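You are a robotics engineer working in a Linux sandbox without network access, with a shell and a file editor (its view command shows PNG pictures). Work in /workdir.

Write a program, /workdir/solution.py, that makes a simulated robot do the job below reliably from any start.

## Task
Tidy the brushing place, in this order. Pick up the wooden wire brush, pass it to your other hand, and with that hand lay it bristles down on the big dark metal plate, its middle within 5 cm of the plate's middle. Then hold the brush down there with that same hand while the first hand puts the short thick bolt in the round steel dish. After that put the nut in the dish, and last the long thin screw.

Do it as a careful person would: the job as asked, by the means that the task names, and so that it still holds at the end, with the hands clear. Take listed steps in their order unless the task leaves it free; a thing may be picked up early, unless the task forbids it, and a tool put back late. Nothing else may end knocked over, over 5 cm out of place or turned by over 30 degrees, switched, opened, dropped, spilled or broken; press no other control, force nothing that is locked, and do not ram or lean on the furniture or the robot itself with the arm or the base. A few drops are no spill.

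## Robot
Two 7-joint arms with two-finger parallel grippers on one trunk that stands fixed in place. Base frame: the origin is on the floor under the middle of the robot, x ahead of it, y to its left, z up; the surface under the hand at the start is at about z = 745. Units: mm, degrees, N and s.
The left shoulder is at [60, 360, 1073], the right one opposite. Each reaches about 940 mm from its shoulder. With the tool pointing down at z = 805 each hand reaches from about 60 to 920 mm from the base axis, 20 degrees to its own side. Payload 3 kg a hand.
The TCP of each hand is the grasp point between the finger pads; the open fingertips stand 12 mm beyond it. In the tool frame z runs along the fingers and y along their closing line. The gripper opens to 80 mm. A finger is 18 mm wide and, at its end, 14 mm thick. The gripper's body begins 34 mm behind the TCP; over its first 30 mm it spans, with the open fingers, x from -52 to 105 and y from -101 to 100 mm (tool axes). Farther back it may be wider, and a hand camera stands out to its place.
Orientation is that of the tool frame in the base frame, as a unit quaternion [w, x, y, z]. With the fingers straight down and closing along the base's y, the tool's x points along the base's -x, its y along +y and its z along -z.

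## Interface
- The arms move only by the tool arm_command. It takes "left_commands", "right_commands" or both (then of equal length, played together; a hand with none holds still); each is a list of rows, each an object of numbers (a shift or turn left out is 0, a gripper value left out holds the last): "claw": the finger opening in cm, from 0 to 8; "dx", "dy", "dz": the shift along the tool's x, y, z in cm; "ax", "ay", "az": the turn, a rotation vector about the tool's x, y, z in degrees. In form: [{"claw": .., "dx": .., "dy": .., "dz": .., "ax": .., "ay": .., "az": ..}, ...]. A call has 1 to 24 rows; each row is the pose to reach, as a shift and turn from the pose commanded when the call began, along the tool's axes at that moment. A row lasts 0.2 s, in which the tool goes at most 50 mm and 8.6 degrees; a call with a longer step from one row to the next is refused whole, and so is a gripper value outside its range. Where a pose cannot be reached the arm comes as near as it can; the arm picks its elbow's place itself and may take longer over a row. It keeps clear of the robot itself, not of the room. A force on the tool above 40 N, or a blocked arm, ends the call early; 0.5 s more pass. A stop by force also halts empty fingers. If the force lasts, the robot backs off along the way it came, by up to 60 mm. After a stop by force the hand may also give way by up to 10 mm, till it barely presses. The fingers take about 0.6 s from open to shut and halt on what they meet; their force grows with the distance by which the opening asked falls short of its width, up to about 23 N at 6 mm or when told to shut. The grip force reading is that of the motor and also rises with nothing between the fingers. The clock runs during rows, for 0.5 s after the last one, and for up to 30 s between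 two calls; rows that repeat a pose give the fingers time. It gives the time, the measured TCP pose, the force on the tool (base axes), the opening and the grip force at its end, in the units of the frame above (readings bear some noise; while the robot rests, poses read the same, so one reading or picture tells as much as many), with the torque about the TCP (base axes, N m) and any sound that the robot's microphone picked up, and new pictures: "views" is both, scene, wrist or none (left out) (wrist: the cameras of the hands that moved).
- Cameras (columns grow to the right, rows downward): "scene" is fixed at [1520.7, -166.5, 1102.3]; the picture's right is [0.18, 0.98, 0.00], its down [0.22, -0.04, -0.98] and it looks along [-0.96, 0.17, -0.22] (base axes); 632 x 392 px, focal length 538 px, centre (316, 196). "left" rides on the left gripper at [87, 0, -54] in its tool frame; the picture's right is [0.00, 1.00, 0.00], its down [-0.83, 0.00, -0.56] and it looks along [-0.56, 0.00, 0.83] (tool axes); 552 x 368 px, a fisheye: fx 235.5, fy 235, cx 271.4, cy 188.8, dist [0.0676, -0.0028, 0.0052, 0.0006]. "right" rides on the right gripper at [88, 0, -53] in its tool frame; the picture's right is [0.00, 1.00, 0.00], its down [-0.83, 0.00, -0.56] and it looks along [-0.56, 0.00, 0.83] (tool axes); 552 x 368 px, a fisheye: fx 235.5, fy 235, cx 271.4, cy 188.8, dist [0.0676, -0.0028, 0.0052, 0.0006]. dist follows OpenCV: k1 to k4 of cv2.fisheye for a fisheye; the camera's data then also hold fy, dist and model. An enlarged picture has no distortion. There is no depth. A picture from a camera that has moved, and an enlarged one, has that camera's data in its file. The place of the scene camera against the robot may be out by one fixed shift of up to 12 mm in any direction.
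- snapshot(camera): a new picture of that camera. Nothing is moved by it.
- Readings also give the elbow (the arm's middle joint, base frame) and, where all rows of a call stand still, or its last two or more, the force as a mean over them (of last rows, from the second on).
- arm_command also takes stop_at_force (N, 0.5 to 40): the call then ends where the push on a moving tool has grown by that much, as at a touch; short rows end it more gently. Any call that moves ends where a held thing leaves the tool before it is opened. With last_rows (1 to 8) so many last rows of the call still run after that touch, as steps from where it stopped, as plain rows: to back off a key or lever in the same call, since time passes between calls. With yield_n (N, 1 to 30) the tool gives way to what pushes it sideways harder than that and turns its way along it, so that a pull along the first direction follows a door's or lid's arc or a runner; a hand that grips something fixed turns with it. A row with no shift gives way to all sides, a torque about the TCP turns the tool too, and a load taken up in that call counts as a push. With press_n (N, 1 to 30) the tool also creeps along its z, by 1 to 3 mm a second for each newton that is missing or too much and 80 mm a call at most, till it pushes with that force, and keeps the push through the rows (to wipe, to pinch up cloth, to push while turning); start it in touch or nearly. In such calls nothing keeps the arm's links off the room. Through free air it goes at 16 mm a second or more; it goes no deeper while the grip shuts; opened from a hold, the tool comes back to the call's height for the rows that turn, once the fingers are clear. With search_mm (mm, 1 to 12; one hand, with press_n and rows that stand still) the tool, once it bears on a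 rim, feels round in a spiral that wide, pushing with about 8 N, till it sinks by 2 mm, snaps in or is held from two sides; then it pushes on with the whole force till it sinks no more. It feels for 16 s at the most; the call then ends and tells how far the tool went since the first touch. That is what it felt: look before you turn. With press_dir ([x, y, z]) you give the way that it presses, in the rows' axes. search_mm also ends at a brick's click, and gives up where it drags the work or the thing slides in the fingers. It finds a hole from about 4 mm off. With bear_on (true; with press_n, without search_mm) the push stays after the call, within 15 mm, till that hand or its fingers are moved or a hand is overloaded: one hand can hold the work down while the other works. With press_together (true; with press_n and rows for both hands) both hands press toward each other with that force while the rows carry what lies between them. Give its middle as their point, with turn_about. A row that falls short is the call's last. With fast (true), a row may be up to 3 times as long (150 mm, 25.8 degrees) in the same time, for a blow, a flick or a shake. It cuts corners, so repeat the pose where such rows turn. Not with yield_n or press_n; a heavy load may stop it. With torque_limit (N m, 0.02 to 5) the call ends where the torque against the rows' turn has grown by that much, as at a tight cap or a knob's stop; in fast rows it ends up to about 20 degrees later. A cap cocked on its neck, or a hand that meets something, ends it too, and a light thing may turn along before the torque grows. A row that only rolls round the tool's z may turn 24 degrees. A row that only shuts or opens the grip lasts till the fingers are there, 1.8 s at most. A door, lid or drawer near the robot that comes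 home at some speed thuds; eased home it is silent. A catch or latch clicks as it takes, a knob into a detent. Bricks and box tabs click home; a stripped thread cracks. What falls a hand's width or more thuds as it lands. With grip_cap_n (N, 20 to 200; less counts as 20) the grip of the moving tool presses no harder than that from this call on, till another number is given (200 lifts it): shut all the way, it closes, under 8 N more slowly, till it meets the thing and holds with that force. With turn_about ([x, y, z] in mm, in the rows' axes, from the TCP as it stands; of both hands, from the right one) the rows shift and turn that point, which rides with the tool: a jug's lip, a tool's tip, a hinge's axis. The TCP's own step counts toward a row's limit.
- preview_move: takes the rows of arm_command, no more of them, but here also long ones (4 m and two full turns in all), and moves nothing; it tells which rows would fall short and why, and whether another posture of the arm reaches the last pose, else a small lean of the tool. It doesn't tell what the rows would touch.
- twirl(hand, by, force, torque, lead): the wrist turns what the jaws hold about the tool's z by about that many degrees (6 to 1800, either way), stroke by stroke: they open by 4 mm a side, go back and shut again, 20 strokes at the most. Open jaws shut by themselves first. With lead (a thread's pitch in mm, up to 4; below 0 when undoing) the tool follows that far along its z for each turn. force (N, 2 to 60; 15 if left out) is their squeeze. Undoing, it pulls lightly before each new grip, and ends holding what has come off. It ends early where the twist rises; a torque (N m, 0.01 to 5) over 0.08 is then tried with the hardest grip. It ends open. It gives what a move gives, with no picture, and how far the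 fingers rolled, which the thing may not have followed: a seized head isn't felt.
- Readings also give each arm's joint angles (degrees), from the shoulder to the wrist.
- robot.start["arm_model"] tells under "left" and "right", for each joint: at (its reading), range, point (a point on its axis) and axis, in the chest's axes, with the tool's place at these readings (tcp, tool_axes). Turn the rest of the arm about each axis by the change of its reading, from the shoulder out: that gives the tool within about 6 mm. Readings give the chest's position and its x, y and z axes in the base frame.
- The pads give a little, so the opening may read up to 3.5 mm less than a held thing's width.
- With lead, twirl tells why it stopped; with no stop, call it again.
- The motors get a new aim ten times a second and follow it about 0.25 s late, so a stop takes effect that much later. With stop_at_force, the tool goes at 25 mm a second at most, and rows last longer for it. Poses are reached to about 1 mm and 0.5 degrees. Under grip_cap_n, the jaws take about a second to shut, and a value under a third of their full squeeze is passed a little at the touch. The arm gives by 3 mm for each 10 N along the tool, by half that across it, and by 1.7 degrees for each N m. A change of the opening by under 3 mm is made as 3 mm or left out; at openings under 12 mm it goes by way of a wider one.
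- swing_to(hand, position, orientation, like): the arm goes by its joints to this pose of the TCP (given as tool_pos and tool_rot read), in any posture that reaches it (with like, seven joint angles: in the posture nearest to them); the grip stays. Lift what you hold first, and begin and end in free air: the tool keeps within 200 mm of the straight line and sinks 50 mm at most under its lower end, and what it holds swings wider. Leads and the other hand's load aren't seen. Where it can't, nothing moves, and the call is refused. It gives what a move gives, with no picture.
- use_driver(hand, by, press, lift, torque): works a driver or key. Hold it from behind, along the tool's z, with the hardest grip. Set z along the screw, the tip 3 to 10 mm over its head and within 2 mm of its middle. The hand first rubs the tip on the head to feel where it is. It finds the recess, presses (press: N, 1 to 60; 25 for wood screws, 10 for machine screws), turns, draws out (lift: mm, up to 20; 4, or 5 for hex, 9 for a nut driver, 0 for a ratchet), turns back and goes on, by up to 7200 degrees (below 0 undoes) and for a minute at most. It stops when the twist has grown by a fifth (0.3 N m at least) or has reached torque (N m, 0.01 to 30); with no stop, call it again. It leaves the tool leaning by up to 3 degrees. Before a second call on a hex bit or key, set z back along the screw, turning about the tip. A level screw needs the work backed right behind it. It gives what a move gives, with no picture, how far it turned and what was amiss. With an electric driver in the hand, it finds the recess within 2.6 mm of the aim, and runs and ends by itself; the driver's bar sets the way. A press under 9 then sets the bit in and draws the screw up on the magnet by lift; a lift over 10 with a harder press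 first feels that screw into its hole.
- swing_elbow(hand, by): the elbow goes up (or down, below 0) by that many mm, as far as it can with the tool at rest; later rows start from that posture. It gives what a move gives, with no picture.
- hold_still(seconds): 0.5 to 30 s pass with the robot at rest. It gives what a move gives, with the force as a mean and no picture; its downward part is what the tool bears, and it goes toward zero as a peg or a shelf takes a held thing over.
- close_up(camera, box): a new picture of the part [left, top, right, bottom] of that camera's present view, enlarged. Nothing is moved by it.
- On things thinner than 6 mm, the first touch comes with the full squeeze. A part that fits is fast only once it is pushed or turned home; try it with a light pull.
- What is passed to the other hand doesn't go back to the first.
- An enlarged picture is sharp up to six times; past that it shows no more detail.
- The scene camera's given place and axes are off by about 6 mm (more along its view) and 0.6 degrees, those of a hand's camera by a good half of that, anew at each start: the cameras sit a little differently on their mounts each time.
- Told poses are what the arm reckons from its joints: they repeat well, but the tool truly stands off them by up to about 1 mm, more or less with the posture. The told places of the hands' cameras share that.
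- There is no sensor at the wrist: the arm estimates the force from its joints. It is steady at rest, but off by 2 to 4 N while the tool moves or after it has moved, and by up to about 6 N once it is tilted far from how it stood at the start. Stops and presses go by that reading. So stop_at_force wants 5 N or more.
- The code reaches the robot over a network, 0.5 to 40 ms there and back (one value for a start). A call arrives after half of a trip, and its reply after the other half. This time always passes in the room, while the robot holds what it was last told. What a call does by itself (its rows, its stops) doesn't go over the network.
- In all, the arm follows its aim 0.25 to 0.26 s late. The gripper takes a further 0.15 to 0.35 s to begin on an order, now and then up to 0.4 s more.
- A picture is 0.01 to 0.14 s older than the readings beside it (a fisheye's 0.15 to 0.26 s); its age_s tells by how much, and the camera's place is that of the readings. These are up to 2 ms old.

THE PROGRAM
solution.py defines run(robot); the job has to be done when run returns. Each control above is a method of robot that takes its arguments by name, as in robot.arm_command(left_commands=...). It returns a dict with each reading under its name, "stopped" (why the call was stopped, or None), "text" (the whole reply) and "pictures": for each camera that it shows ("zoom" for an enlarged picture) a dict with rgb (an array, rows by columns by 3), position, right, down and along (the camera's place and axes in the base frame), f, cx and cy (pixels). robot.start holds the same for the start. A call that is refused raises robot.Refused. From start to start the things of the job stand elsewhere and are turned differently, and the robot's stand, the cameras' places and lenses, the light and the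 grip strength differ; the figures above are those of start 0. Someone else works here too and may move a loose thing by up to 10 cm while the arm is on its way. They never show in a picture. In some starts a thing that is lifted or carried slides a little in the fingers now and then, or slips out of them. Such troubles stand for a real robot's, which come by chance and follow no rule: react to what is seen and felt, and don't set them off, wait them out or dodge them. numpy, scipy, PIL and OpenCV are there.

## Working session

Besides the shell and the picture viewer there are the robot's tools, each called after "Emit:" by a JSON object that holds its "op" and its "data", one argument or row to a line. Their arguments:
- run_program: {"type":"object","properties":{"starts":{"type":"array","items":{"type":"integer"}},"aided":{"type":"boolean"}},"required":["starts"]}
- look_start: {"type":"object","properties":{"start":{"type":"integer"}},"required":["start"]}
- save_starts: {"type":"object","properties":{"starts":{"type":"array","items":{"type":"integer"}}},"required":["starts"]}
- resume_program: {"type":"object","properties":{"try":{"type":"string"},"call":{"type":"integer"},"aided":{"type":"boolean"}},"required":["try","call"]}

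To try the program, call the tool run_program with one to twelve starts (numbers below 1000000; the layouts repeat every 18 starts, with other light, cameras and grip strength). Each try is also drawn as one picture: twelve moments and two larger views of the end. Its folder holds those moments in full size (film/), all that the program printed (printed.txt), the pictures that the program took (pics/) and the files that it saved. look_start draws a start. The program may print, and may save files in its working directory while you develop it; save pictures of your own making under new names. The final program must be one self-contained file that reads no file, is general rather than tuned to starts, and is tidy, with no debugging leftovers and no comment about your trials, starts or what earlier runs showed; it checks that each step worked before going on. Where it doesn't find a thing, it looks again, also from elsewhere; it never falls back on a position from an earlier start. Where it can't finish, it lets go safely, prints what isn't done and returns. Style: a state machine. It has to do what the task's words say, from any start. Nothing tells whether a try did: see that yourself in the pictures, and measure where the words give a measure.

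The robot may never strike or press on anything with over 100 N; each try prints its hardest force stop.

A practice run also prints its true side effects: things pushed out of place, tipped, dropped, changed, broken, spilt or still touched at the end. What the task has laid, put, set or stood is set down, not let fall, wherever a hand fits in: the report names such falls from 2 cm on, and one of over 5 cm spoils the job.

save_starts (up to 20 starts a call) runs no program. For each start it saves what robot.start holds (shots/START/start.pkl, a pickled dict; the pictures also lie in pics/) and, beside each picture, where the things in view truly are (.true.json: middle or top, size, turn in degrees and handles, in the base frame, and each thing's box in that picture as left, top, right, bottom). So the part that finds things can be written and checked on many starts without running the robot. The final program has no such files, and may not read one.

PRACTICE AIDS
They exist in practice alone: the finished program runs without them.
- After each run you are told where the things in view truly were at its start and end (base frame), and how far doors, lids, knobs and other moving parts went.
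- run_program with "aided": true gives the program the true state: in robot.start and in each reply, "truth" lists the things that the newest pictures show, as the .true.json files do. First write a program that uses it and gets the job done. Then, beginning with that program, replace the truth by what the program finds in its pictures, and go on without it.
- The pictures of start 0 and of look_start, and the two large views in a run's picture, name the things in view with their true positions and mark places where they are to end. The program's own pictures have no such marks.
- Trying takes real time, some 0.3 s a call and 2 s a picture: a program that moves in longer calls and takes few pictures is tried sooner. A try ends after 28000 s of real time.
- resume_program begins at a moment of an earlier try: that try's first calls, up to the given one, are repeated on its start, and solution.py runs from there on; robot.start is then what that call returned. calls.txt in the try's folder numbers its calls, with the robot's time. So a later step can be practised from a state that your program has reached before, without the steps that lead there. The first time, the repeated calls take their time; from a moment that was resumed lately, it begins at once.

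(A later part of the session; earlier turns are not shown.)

View /workdir/runs/011_start0/film.png

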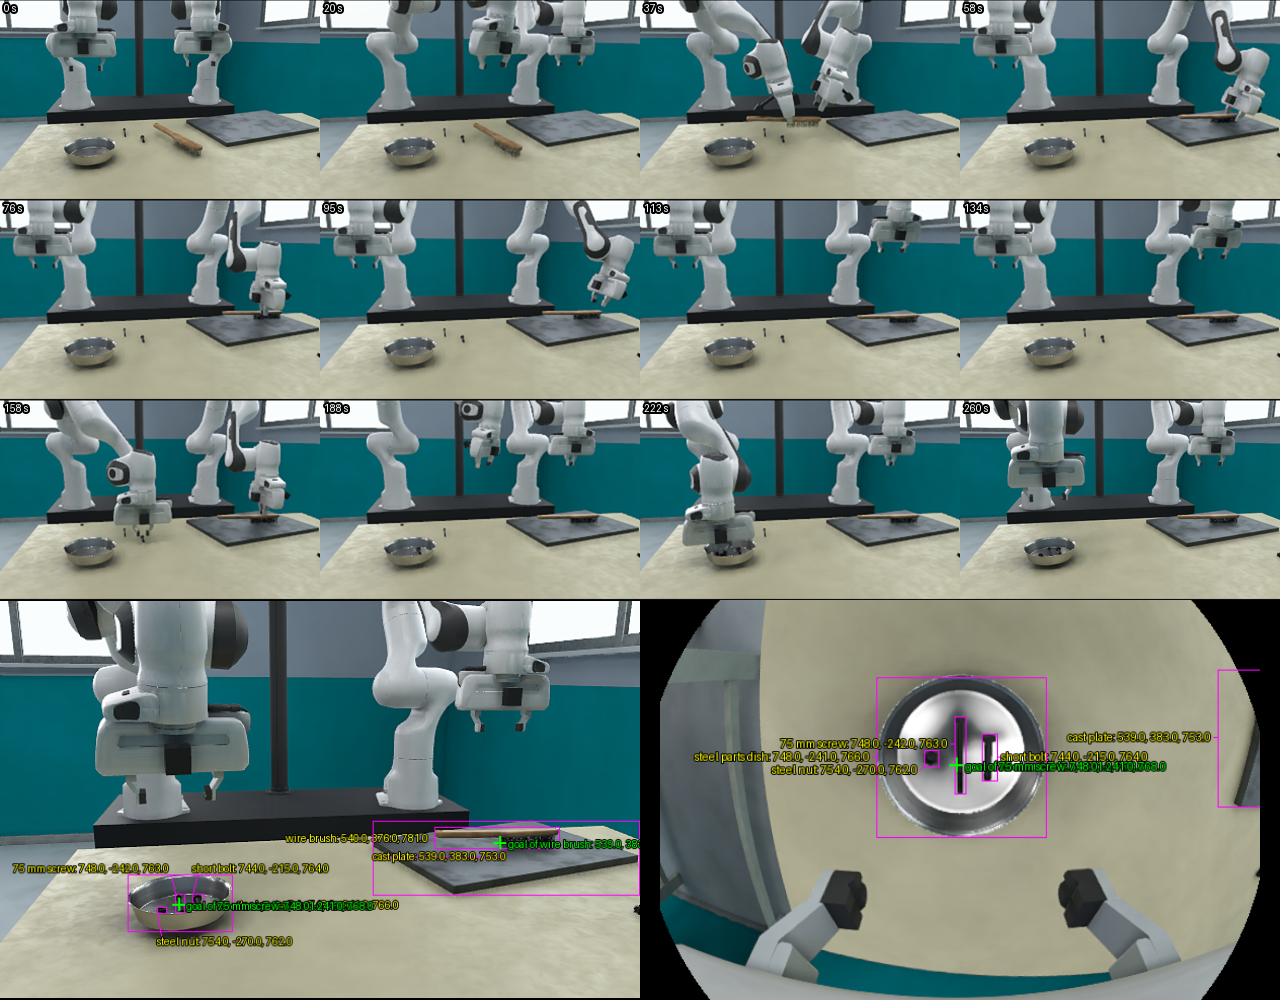

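```bash
cd /workdir && ls && cat src/a_head.py src/b_geom.py
```

```text
__pycache__
dev
pics
runs
shots
solution.py
src
start0
summ.py
"""Tidy the brushing place with two arms.

The right hand picks up the wire brush and passes it to the left, which lays it
on the plate and holds it down while the right puts the bolt in the dish; the
nut and the screw follow. Everything is found with the hand cameras, looked at
again just before it is touched, and checked afterwards.

Lengths are in mm, angles in degrees and places in the base frame.
"""
import collections
import contextlib
import enum
import itertools
import math

import cv2
import numpy as np
from scipy import ndimage, optimize
from scipy.spatial.transform import Rotation

# ---------------------------------------------------------------- the things

Thing = collections.namedtuple("Thing", "name look_distance")
PLATE, DISH, BRUSH = Thing("plate", 380), Thing("dish", 230), Thing("brush", 320)

Part = collections.namedtuple("Part", "name look_distance length thickness seen_lengths dish_side")
BOLT = Part("bolt", 200, 45, 8, (33, 60), 1)
NUT = Part("nut", 200, 15, 14, (9, 27), -1)
SCREW = Part("screw", 200, 75, 5, (62, 92), 0)
PARTS = (BOLT, NUT, SCREW)

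BENCH_Z = 745.0
PLATE_HALF, PLATE_Z = np.array([220.0, 145.0]), BENCH_Z + 16
DISH_RADIUS, DISH_RIM_Z = 75.0, BENCH_Z + 42
DISH_FLOOR_RADIUS, DISH_FLOOR_Z = 60.0, BENCH_Z + 14

# The brush's frame lies in the middle of its wood: x towards the head, z away
# from the bristles. Its outline is a list of (x, half width).
BRUSH_OUTLINE = np.array([(-137, 3), (-133, 9), (-126, 11.6), (-60, 10.1), (-18, 9.3), (-9, 10),
                          (0, 12.2), (9, 14.3), (17, 15), (117, 15), (126, 11.5), (131, 4)])
BRISTLES = ((8, 124), (-11, 11), (-33, -7))
WOOD_HALF_THICKNESS, HEAD_WIDTH, ROLL_ON_SIDE = 7.0, 30.0, 83.0
# Places along the brush. Only its head hangs level in a grip, so a pass uses the head's two ends.
HANDLE, NECK, BALANCE, TIP = -112.0, 11.0, 50.0, 101.0

# ----------------------------------------------------------------- the robot

SHOULDERS = {"left": np.array([60.0, 360.0, 1073.0]), "right": np.array([60.0, -360.0, 1073.0])}
WRIST_BEHIND_TCP, WRIST_OFFSET, WRIST_RADIUS, ARM_SPAN = 207.0, 88.0, 70.0, 708.0
# Heading of the tool's x against the arm's bearing with the last joint at mid range.
MID_HEADING = {"left": 135.0, "right": 225.0}
CAMERA_IN_TOOL, CAMERA_TILT = np.array([87.0, 0.0, -52.5]), 34.0
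BODY_ROW = 330  # from this row on, a hand's camera shows the gripper's body
# Outline of a black finger pad, fully open, as the hand's camera sees it.
PAD_OUTLINE = np.array([(9, -49.7, 10), (9, -38.6, 10.1), (3, -40, 10.1), (3, -37.5, 8.3),
                        (-3, -38.5, 6.3), (-3, -39.4, 2.1), (-9, -41.1, 1.6), (-9, -41.4, -3),
                        (-9, -48.8, -3.3), (9, -48.8, -4)])
FULL_OPENING, BRUSH_OPENING = 80.0, 56.0
TOUCH_N, HOLD_N = 7.0, 12.0

# ------------------------------------------------------------------- the job

TRAVEL_Z = BENCH_Z + 115
PASS_PLACE = np.array([600.0, 0.0, BENCH_Z])
SEARCH_DISTANCE = 330
CENTRED = 30.0  # the brush is laid anew if it is seen farther than this from the plate's middle
MOST_TRIES = 10

UP, LEVEL = np.array([0.0, 0.0, 1.0]), np.eye(3)


class Trouble(Exception):
    """A step did not work; the job lets go, looks again and retries."""


class Stuck(Exception):
    """The job cannot be finished."""


# ------------------------------------------------------------------ geometry

def along(heading):
    return np.array([math.cos(math.radians(heading)), math.sin(math.radians(heading)), 0.0])


def heading_of(vector):
    return math.degrees(math.atan2(vector[1], vector[0]))


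def wrapped(angle):
    return (angle + 180.0) % 360.0 - 180.0


def at_height(point, z):
    return np.array([point[0], point[1], z], dtype=float)


def level_distance(a, b):
    return math.hypot(a[0] - b[0], a[1] - b[1])


def normalized(vectors):
    return vectors / (np.linalg.norm(vectors, axis=-1, keepdims=True) + 1e-9)


def axes(yaw, pitch=0.0, roll=0.0):
    """Axes whose x has this yaw, dips by the pitch, and about which they are rolled."""
    return Rotation.from_euler("ZYX", [yaw, pitch, roll], degrees=True).as_matrix()


def tool_axes(heading, lean=0.0, roll=0.0):
    """A tool that points down, its camera towards the heading and leaning that way."""
    return axes(heading, 0.0, 180.0 + roll) @ axes(0.0, -lean)


class Pose:
    """A frame: origin p and axes R."""

    def __init__(self, p, R):
        self.p, self.R = np.array(p, dtype=float), R

    def __matmul__(self, other):
        return Pose(self.place(other.p), self.R @ other.R)

    def inverse(self):
        return Pose(-self.R.T @ self.p, self.R.T)

    def place(self, points):
        return np.asarray(points, dtype=float) @ self.R.T + self.p

    def shifted(self, shift):
        return Pose(self.p + shift, self.R)

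    def raised_to(self, z):
        return Pose(at_height(self.p, z), self.R)

    def backed(self, distance):
        return self.shifted(-distance * self.R[:, 2])

    def angle_to(self, other):
        return math.degrees(Rotation.from_matrix(self.R.T @ other.R).magnitude())

    @property
    def angles(self):
        return Rotation.from_matrix(self.R).as_euler("ZYX", degrees=True)

    @property
    def heading(self):
        return heading_of(self.R[:, 0])


def box_points(ranges, counts):
    lines = [np.linspace(low, high, count) for (low, high), count in zip(ranges, counts)]
    return np.stack(np.meshgrid(*lines), axis=-1).reshape(-1, 3)


def finger_points(opening):
    """Points on the finger at the tool's +y."""
    inner = opening / 2
    return np.array([(x, inner + depth * (14 + 0.45 * max(0, -4 - z)), z)
                     for x in (-9, 0, 9) for depth in (0, 0.5, 1) for z in np.linspace(12, -34, 8)])


def hand_points(opening):
    """Points on the fingers, body and camera of a hand and round its wrist, in its tool frame."""
    finger = finger_points(opening)
    wrist = [along(turn) * (WRIST_OFFSET + WRIST_RADIUS) - UP * WRIST_BEHIND_TCP
             for turn in range(0, 360, 15)]
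    return np.vstack([finger, finger * [1, -1, 1], wrist,
                      box_points(((-18, 18), (-100, 100), (-34, -34)), (3, 21, 1)),
                      box_points(((-30, 30), (-100, 100), (-64, -64)), (2, 11, 1)),
                      box_points(((-52, -30), (-16, 16), (-52, -52)), (3, 3, 1)),
                      box_points(((70, 105), (-18, 18), (-44, -44)), (4, 3, 1))])


def standing_on(pose, z):
    """The pose at the height where the fingertips touch a level surface."""
    tips = pose.place(finger_points(0))
    return pose.shifted(UP * (z - tips[:, 2].min()))


def wood_points(first, last):
    """Points on the brush's wood between two places along it, in the brush's frame."""
    stations = np.r_[BRUSH_OUTLINE[:, 0], np.arange(-110, 110, 20)]
    return np.array([(x, side * (np.interp(x, *BRUSH_OUTLINE.T) - inset), z * WOOD_HALF_THICKNESS)
                     for x in stations if first <= x <= last for side in (-1, 1)
                     for inset, z in ((6, -1), (2, -0.7), (0, 0), (2, 0.7), (6, 1))])


WOOD_PIECES = [wood_points(-140, -18), wood_points(-18, 17), wood_points(17, 140)]
BRISTLE_POINTS = box_points(BRISTLES, (8, 2, 2))
BRUSH_POINTS = np.vstack([*WOOD_PIECES, BRISTLE_POINTS])


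def beyond_plate(points):
    """How far points in the plate's frame lie outside its outline."""
    return (np.abs(points[..., :2]) - PLATE_HALF).max(axis=-1)


def beyond_dish(points):
    """How far points in the dish's frame lie outside its rim."""
    return np.linalg.norm(points[..., :2], axis=-1) - DISH_RADIUS


class Bench(dict):
    """The pose in which each thing was last seen."""

    def floor(self, points, margin=0.0):
        """The height of the plate or of the bench under these points."""
        if PLATE not in self:
            return BENCH_Z
        over_plate = beyond_plate(self[PLATE].inverse().place(points)) < margin
        return np.where(over_plate, PLATE_Z, BENCH_Z)

    def grounded(self, brush):
        """The brush at the height where it just touches the plate or the bench."""
        points = brush.place(BRUSH_POINTS)
        return brush.shifted(UP * (self.floor(points) - points[:, 2]).max())

    def resting_brush(self, place, yaw, roll):
        """The brush as it comes to rest here, which may be across the plate's edge."""
        return min((self.grounded(Pose(place, axes(yaw, pitch, roll))) for pitch in range(-12, 13)),
                   key=lambda brush: brush.place([BALANCE, 0, 0])[2])

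    def clearance(self, points, but=None):
        """The least gap between these points and the plate, the dish and the small parts."""
        gaps = [np.maximum(beyond(self[thing].inverse().place(points)), points[:, 2] - top)
                for thing, beyond, top in ((PLATE, beyond_plate, PLATE_Z), (DISH, beyond_dish, DISH_RIM_Z))]
        gaps += [(np.abs(self[part].inverse().place(points)) - [part.length / 2, 7, 8]).max(axis=1)
                 for part in PARTS if part in self and part is not but]
        return np.min(gaps)

    def is_free(self, points, gap):
        """Whether these points keep so far from the things and from the bench itself."""
        return min(self.clearance(points), points[:, 2].min() - BENCH_Z) > gap
```

```bash
cd /workdir && cat src/c_arm.py src/d_see.py
```

```text
# -------------------------------------------------------------------- motion

class Link:
    """The robot and its newest readings."""

    def __init__(self, robot):
        self.robot, self.readings = robot, robot.start

    def call(self, control, **arguments):
        try:
            reply = getattr(self.robot, control)(**arguments)
        except self.robot.Refused as refusal:
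            raise Trouble(f"{control} was refused: {refusal}") from refusal
        if "left_tool_pos" in reply:
            self.readings = reply
        return reply


class Arm:
    """One arm with its gripper."""

    def __init__(self, link, side):
        self.link, self.side, self.shoulder = link, side, SHOULDERS[side]
        self.outward = math.copysign(90.0, self.shoulder[1])
        self.picked_at = None

    @property
    def pose(self):
        w, x, y, z = self.link.readings[f"{self.side}_tool_rot"]
        return Pose(self.link.readings[f"{self.side}_tool_pos"],
                    Rotation.from_quat([x, y, z, w]).as_matrix())

    @property
    def opening(self):
        return self.link.readings[f"{self.side}_grip_width"]

    @property
    def upward_force(self):
        return self.link.readings[f"{self.side}_wrist_force"][2]

    @property
    def holding(self):
        return self.opening > 2 and self.link.readings[f"{self.side}_grasp_force"] > 8

    def bearing(self, point):
        return heading_of(point - self.shoulder)

    def twist(self, pose):
        """The tool's turn about the vertical, counted as the last joint has to go."""
        _, _, z, w = Rotation.from_matrix(pose.R @ tool_axes(0).T).as_quat()
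        middle = self.bearing(pose.p) + MID_HEADING[self.side]
        return middle + wrapped(2 * math.degrees(math.atan2(z, w)) - middle)

    def spare(self, pose):
        """What is left of the arm's length (mm) or of its last joint's range (degrees) here."""
        wrist = pose.backed(WRIST_BEHIND_TCP).p - self.shoulder
        ahead = wrist @ pose.R[:, 2]
        aside = np.linalg.norm(wrist - ahead * pose.R[:, 2]) - WRIST_OFFSET
        turn = self.twist(pose) - self.bearing(pose.p) - MID_HEADING[self.side]
        return min(ARM_SPAN - math.hypot(ahead, aside), 150 - abs(turn))

    def easiest(self, options, allowed=lambda pose: True):
        """Of pairs (cost, pose), the allowed pose in reach that is cheapest, strain included."""
        def total(option):
            cost, pose = option
            turn = self.twist(pose) - self.bearing(pose.p) - (180 + MID_HEADING[self.side]) / 2
            return cost + abs(turn) / 8 + max(0, 20 - self.spare(pose)) / 2

        return next((pose for _, pose in sorted(options, key=total)
                     if self.spare(pose) > 0 and allowed(pose)), None)

    def reaches(self, *goals):
        """Whether the robot itself finds the way through these poses."""
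        path = self.path(goals, step=60.0, turn=20.0)
        keep = np.linspace(len(path) - 1, 0, min(len(path), 24)).round().astype(int)[::-1]
        rows = self.rows([path[index] for index in keep])
        reply = self.link.call("preview_move", **{f"{self.side}_commands": rows})
        return "fall short" not in reply["text"]

    def path(self, goals, step, turn):
        """Poses that lead through the goals in straight lines, in steps of at most this size."""
        def numbers(pose):
            twist = self.twist(pose)
            tilt = Rotation.from_matrix(axes(-twist) @ pose.R @ tool_axes(0).T)
            return np.r_[pose.p, twist, tilt.as_rotvec(degrees=True)]

        poses = []
        for start, end in itertools.pairwise(map(numbers, [self.pose, *goals])):
            change = end - start
            count = max(np.linalg.norm(change[:3]) / step, np.linalg.norm(change[3:]) / turn, 1)
            for now in np.linspace(start, end, math.ceil(count) + 1)[1:]:
                tilt = Rotation.from_rotvec(now[4:], degrees=True).as_matrix()
                poses.append(Pose(now[:3], axes(now[3]) @ tilt @ tool_axes(0)))
        return poses

    def rows(self, poses, opening=None):
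        origin, rows = self.pose.inverse(), []
        for pose in poses:
            seen = origin @ pose
            values = np.r_[seen.p / 10, Rotation.from_matrix(seen.R).as_rotvec(degrees=True)]
            rows.append(dict(zip(("dx", "dy", "dz", "ax", "ay", "az"), values.tolist())))
            if opening is not None:
                rows[-1]["claw"] = float(opening) / 10
        return rows

    def command(self, rows, **options):
        return self.link.call("arm_command", **{f"{self.side}_commands": rows}, **options)

    def follow(self, poses, opening=None, **options):
        """Go through the poses; gives the reason if the robot stopped on the way."""
        for first in range(0, len(poses), 20):
            stopped = self.command(self.rows(poses[first:first + 20], opening), **options)["stopped"]
            if stopped:
                return stopped
        return None

    def move(self, *goals, step=40.0, turn=7.0, opening=None, **options):
        """Go through the goals, which have to be reached without touching anything."""
        stopped = self.follow(self.path(goals, step, turn), opening, **options)
        if stopped:
            raise Trouble(stopped.split(";")[0])
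        if np.linalg.norm(self.pose.p - goals[-1].p) > 8 or self.pose.angle_to(goals[-1]) > 4:
            raise Trouble(f"the {self.side} arm fell short")

    def travel(self, goal, opening=None):
        """Go to the goal above everything on the bench."""
        corners = [pose.raised_to(TRAVEL_Z) for pose in (self.pose, goal) if pose.p[2] < TRAVEL_Z - 5]
        self.move(*corners, goal, opening=opening)

    def park(self):
        self.travel(Pose([430, 0, BENCH_Z + 255] + 420 * along(self.outward), tool_axes(180)))

    def carry(self, *goals):
        self.move(*goals, step=25.0, turn=6.0)
        if not self.holding:
            raise Trouble(f"the {self.side} hand lost its load")

    def touch(self, contact, early, late):
        """Go to where a touch is expected, creeping from that much before to that much after it.

        Gives how far the tool stopped above the expected place, or None without a touch.
        """
        way = normalized(contact.p - self.pose.p)
        creep = [contact.shifted(way * past) for past in np.arange(-early, late + 1, 1.3)]
        stopped = self.follow(self.path(creep[:1], 5.0, 2.0) + creep[1:], stop_at_force=TOUCH_N)
        return self.pose.p[2] - contact.p[2] if stopped and "force" in stopped else None

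    def set_opening(self, opening):
        self.command([{"claw": float(min(opening, FULL_OPENING)) / 10}] * 3)

    def put_back(self):
        """Set the load down where it was picked up, or else right here."""
        if self.picked_at is not None:
            above = self.picked_at.raised_to(max(self.pose.p[2], self.picked_at.p[2]))
            self.follow(self.path([self.pose.raised_to(above.p[2] + 20), above.shifted(UP * 20)], 25, 6))
        self.follow(self.path([standing_on(self.pose, BENCH_Z - 3)], 3, 2), stop_at_force=TOUCH_N)


# -------------------------------------------------------------------- seeing

def climb(score, start, steps):
    """The values near the start at which the score is highest, and that score."""
    simplex = np.vstack([start, start + np.diag(steps)])
    best = optimize.minimize(lambda values: -score(values), start, method="Nelder-Mead",
                             options={"initial_simplex": simplex, "xatol": 0.1, "fatol": np.inf})
    return best.x, -best.fun


def fill_hull(canvas, corners, value):
    hull = cv2.convexHull(np.round(np.clip(corners, -1e4, 1e4) * 16).astype(np.int32))
    cv2.fillConvexPoly(canvas, hull, value, shift=4)


def grown(mask, cells):
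    return cv2.dilate(mask.astype(np.uint8), np.ones((2 * cells + 1, 2 * cells + 1))) > 0


def square_grid(half, cell):
    steps = np.arange(-half // cell, half // cell + 1) * cell
    return np.dstack(np.broadcast_arrays(steps, steps[:, None], 0.0))


class View:
    """A picture from a hand's camera; its tones are logarithms of colour against the bench's."""

    def __init__(self, picture, hand, opening, mount_error=(0, 0, 0), bench_tone=0.0):
        self.picture, self.hand = picture, hand
        self.eye = picture["position"] + hand.R @ mount_error
        rgb = picture["rgb"].astype(np.float32)
        self.tones = np.log(cv2.GaussianBlur(rgb, (0, 0), 0.7) + 4) - np.float32(bench_tone)
        grey = np.log(rgb.mean(axis=2) + 10)
        detail = np.abs(cv2.GaussianBlur(grey, (0, 0), 0.6) - cv2.GaussianBlur(grey, (0, 0), 1.5))
        self.roughness = cv2.medianBlur(cv2.blur(detail, (3, 3)), 5)

        patches, _ = ndimage.label(rgb.max(axis=2) < 8)
        corners = patches[[0, 0, -1, -1], [0, -1, 0, -1]]
        hidden = np.isin(patches, corners[corners > 0]).astype(np.uint8)
        for side in (1, -1):
            fill_hull(hidden, self.pixels(hand.place(finger_points(opening) * [1, side, 1])), 1)
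        hidden[BODY_ROW:] = 1
        self.clear = (~grown(hidden, 4)).astype(np.float32)

    def pixels(self, points):
        picture = self.picture
        x, y, z = ((points - self.eye) @ picture[axis] for axis in ("right", "down", "along"))
        radius = np.hypot(x, y) + 1e-9
        angle = np.minimum(np.arctan2(radius, z), 1.5)
        scale = angle * np.polyval([*picture["dist"][::-1], 1], angle ** 2) / radius
        return np.stack([picture["cx"] + picture["f"] * x * scale,
                         picture["cy"] + picture["fy"] * y * scale], axis=-1)

    def level_map(self, z, cell):
        """A map of all that is near enough to be made out at this height."""
        way, height = self.picture["along"], self.eye[2] - z
        return Map(self, Pose(self.eye - way * height / way[2], LEVEL), min(600, 2 * height), cell)

    def mount_error(self):
        """How far the camera sits off its told place, from where it sees the open finger pads."""
        value = self.picture["rgb"].max(axis=2).astype(np.float32)
        shade = np.log(cv2.GaussianBlur(value, (0, 0), 1) + 10)
        outlines = np.stack([PAD_OUTLINE, PAD_OUTLINE[::-1] * [1, -1, 1]])

        def contrast(error, width):
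            corners = self.pixels(self.hand.place(outlines - error))
            edges = np.roll(corners, -1, axis=1) - corners
            outward = width * normalized(edges[..., ::-1] * [1, -1])
            spots = corners + np.linspace(0.1, 0.9, 6)[:, None, None, None] * edges
            outside, inside = (ndimage.map_coordinates(shade, side.T[::-1], order=1).T
                               for side in (spots + outward, spots - outward))
            return np.average(np.clip(outside - inside, -0.6, 0.9).mean(axis=0),
                              weights=np.linalg.norm(edges, axis=-1))

        error = max(box_points([(-12, 12)] * 3, [9] * 3), key=lambda error: contrast(error, 4))
        for width in (3, 1.5):
            error, sharpness = climb(lambda error: contrast(error, width), error, [width / 2] * 3)
        return error if sharpness > 0.35 else np.zeros(3)

    def bench_tone(self):
        """The bench's colour: it is the warmest thing that fills much of the view."""
        chart = Map(self, Pose(at_height(self.eye, BENCH_Z) + [150, 0, 0], LEVEL), 350, 5.0)
        warm = chart.seen & (chart.warmth > np.percentile(chart.warmth[chart.seen], 60))
        return np.median(chart.tones[warm], axis=0)


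class Map:
    """What a view shows of a square in the x-y plane of a pose, cell by cell."""

    def __init__(self, view, plane, half, cell):
        self.eye, self.plane, self.cell = view.eye, plane, cell
        grid = square_grid(half, cell)
        self.corner, self.points = grid[0, 0], plane.place(grid)
        pixels = view.pixels(self.points).astype(np.float32)
        self.tones, self.roughness, clear = (cv2.remap(image, pixels, None, cv2.INTER_LINEAR)
                                             for image in (view.tones, view.roughness, view.clear))
        self.seen = clear > 0.99
        red, self.brightness, blue = self.tones.transpose(2, 0, 1)
        self.redness, self.warmth = red - self.brightness, red - blue
        self.wood = self.seen & (self.redness > 0.07) & (self.redness < 0.42)
        self.grey = self.seen & ~self.wood & (self.warmth < -0.1)
        self.bare = self.seen & ~self.wood & ~self.grey

    def cells(self, points):
        """Where these points appear on the map."""
        local = self.plane.inverse()
        eye, rays = local.place(self.eye), (points - self.eye) @ local.R.T
        return (eye - rays * (eye[2] / rays[:, 2:]) - self.corner)[:, :2] / self.cell

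    def dark(self):
        """The cells that are much darker than what lies around them."""
        disc = cv2.getStructuringElement(cv2.MORPH_ELLIPSE, [int(25 / self.cell) | 1] * 2)
        ground = cv2.morphologyEx(np.where(self.seen, self.brightness, -9), cv2.MORPH_CLOSE, disc)
        return self.seen & (ground - self.brightness > 0.5)

    def patches(self, mask, least_area):
        """The mask's patches, largest first, each as its cells, a pose along it and its length."""
        labels, _ = ndimage.label(mask)
        areas = np.bincount(labels[mask], minlength=1) * self.cell ** 2
        for label in sorted(np.flatnonzero(areas > least_area), key=lambda label: -areas[label]):
            cells = labels == label
            middle = self.points[cells].mean(axis=0)
            axis = np.linalg.eigh(np.cov(self.points[cells].T))[1][:, -1]
            reach = (self.points[cells] - middle) @ axis
            pose = Pose(middle + axis * (reach.max() + reach.min()) / 2, axes(heading_of(axis)))
            yield cells, pose, np.ptp(reach) + self.cell

    def find_grey(self, beyond, border, yaws=(0,)):
        """The pose in which a shape best covers grey with bare bench around it, if any does.

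        The shape is given by a function that tells how far points lie beyond its outline.
        """
        size = int(50 / self.cell)
        bench = cv2.morphologyEx(self.bare.astype(np.uint8), cv2.MORPH_OPEN, np.ones((size, size)))
        if not bench.any():
            return None
        fill_hull(bench, np.argwhere(bench)[:, ::-1], 1)
        evidence = (self.grey * bench).astype(np.float32) - self.bare
        best, best_score = None, 0.5
        for yaw in yaws:
            distance = beyond(square_grid(300, self.cell) @ axes(yaw))
            inside, around = distance < 0, (distance >= 0) & (distance < border)
            kernel = (inside / inside.sum() - around / around.sum()) / 2
            scores = cv2.filter2D(evidence, -1, kernel, borderType=cv2.BORDER_CONSTANT)
            if scores.max() > best_score:
                best_score = scores.max()
                best = Pose(self.points.reshape(-1, 3)[scores.argmax()], axes(yaw))
        DEBUG['grey'] = best_score
        return best


class BrushMatch:
    """Tells how well a pose of the brush explains the wood and the bristles on a map."""

    def __init__(self, chart):
        self.chart = chart
        bristly = ~chart.wood & (chart.roughness > 3 * np.median(chart.roughness[chart.seen]))
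        self.wood_gain = (2.0 * chart.wood - 1) * chart.seen
        self.bristle_gain = (bristly - 0.5) * chart.seen

    def drawn(self, brush):
        """The map with 1 where wood and 2 where bristles would show."""
        canvas = np.zeros(self.chart.seen.shape, np.uint8)
        layers = [(BRISTLE_POINTS, 2)] + [(piece, 1) for piece in WOOD_PIECES]
        from_below = brush.inverse().place(self.chart.eye)[2] < -WOOD_HALF_THICKNESS
        for points, value in layers[::-1] if from_below else layers:
            fill_hull(canvas, self.chart.cells(brush.place(points)), value)
        return canvas

    def score(self, brush):
        canvas = self.drawn(brush)
        return self.wood_gain[canvas == 1].sum() + self.bristle_gain[canvas == 2].sum()

    def overlap(self, brush):
        """The share that the expected and the seen wood have in common."""
        expected = (self.drawn(brush) == 1) & self.chart.seen
        return (expected & self.chart.wood).sum() / max((expected | self.chart.wood).sum(), 1)

    def best(self, moved, steps):
        """The best of the poses that a function of three values gives."""
        return moved(*climb(lambda values: self.score(moved(*values)), np.zeros(3), steps)[0])

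    def slid(self, brush):
        """The best pose that the brush comes to by sliding on the level."""
        return self.best(lambda x, y, yaw: Pose(brush.p + axes(brush.heading) @ [x, y, 0],
                                                axes(yaw) @ brush.R), [5, 3, 1])


def find_plate(view, bench):
    return view.level_map(PLATE_Z, 5.0).find_grey(beyond_plate, 30, range(0, 180, 3))


def find_dish(view, bench):
    return view.level_map(DISH_RIM_Z, 2.0).find_grey(beyond_dish, 15)


def find_brush(view, bench):
    """The brush, standing on its bristles or lying on a side or on its back."""
    chart = view.level_map(BENCH_Z + 33, 2.0)
    for _, patch, length in itertools.islice(chart.patches(grown(chart.wood, 1), 1500), 3):
        match, fits = BrushMatch(Map(view, patch, 220, 1.0)), []
        ray, unseen = patch.p - view.eye, max(0, np.ptp(BRUSH_OUTLINE[:, 0]) - length)
        for turn, roll in itertools.product((0, 180), (0, ROLL_ON_SIDE, -ROLL_ON_SIDE, 180)):
            yaw = patch.heading + turn
            brush = bench.resting_brush(patch.p, yaw, roll)
            middle = view.eye + ray * (brush.p[2] - view.eye[2]) / ray[2]
            brush = match.slid(Pose(middle + along(yaw) * unseen / 2, brush.R))
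            fits.append(match.slid(bench.resting_brush(brush.p, brush.heading, roll)))
        brush = max(fits, key=match.score)
        DEBUG['brush'] = (match.overlap(brush), [round(match.score(f)) for f in fits], match, brush)
        if match.overlap(brush) > 0.6:
            return brush
    return None


def find_brush_near(view, brush):
    """The brush that lies right under the hand, or None if it is no longer about there."""
    match = BrushMatch(Map(view, Pose(at_height(view.hand.p, brush.p[2]), LEVEL), 110, 0.75))
    seen = match.slid(brush)
    DEBUG['near'] = (match.overlap(seen), match, seen)
    return seen if match.overlap(seen) > 0.7 and level_distance(seen.p, brush.p) < 15 else None


def find_held_brush(view, brush, held, free):
    """The brush, which may have slid and swung in the other hand, from the end that is free."""
    towards_free = math.copysign(1, free - held)
    match = BrushMatch(Map(view, brush @ Pose([held + 130 * towards_free, 0, 0], LEVEL), 110, 0.75))
    pivot = Pose([held, 0, 0], LEVEL)
    seen = match.best(lambda x, z, swing: brush @ pivot @ Pose([x, 0, z], axes(0, swing)) @ pivot.inverse(),
                      [3, -3, 3])
    DEBUG['held'] = (match.overlap(seen), match, seen)
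    return seen if match.overlap(seen) > 0.7 else None


def find_parts(view, bench):
    """The small parts that lie on the bare bench, with their poses."""
    chart = view.level_map(BENCH_Z + 4, 1.0)
    candidates = []
    for cells, pose, length in chart.patches(chart.dark(), 60):
        lighter = chart.brightness > np.median(chart.brightness[cells]) + 0.4
        alone = (chart.bare & lighter)[grown(cells, 7) & ~grown(cells, 3)].mean()
        if alone > 0.6 and chart.seen[grown(cells, 3)].all() and bench.floor(pose.p, 10) == BENCH_Z:
            candidates += [(alone, part, pose) for part in PARTS
                           if part.seen_lengths[0] < length < part.seen_lengths[1]
                           and cells.sum() / length < 2 * part.thickness]
    return {part: pose for _, part, pose in sorted(candidates, key=lambda candidate: candidate[0])}


def dish_contents(view, dish):
    """A map of the dish's floor that is true where something black lies."""
    chart = Map(view, Pose(at_height(dish.p, DISH_FLOOR_Z + 4), LEVEL), DISH_FLOOR_RADIUS, 1.0)
    on_floor = np.linalg.norm((chart.points - dish.p)[..., :2], axis=-1) < DISH_FLOOR_RADIUS
    DEBUG['contents'] = chart
    return on_floor & chart.dark() & (chart.brightness < -1.1)


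def spot(thing, view, bench):
    """Look for a thing in a view, and note on the bench what is found."""
    finders = {PLATE: find_plate, DISH: find_dish, BRUSH: find_brush}
    found = find_parts(view, bench) if thing in PARTS else {thing: finders[thing](view, bench)}
    bench.update({thing: pose for thing, pose in found.items() if pose is not None})
    return found.get(thing)


class Hand(Arm):
    """An arm that can look: it knows how its camera sits and how that shows the bench."""

    def __init__(self, link, side):
        super().__init__(link, side)
        picture = link.readings["pictures"][side]
        raw = View(picture, self.pose, self.opening)
        self.calibration = raw.mount_error(), raw.bench_tone()
        self.last_view = View(picture, self.pose, self.opening, *self.calibration)

    def view(self):
        self.link.call("hold_still", seconds=0.5)
        picture = self.link.call("snapshot", camera=self.side)["pictures"][self.side]
        self.last_view = View(picture, self.pose, self.opening, *self.calibration)
        return self.last_view

    def look_at(self, target, distance):
        """View a place from as nearly above as the arm allows, with the fingers out of the way."""
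        bearing = self.bearing(target)
        for slant in range(16, 60, 6):
            R = tool_axes(bearing + 180, slant + 8 - CAMERA_TILT)
            pose = Pose(target + axes(bearing, -slant) @ (UP * distance) - R @ CAMERA_IN_TOOL, R)
            if self.spare(pose) > 20:
                self.travel(pose, None if self.holding else FULL_OPENING)
                return self.view()
        return None
```

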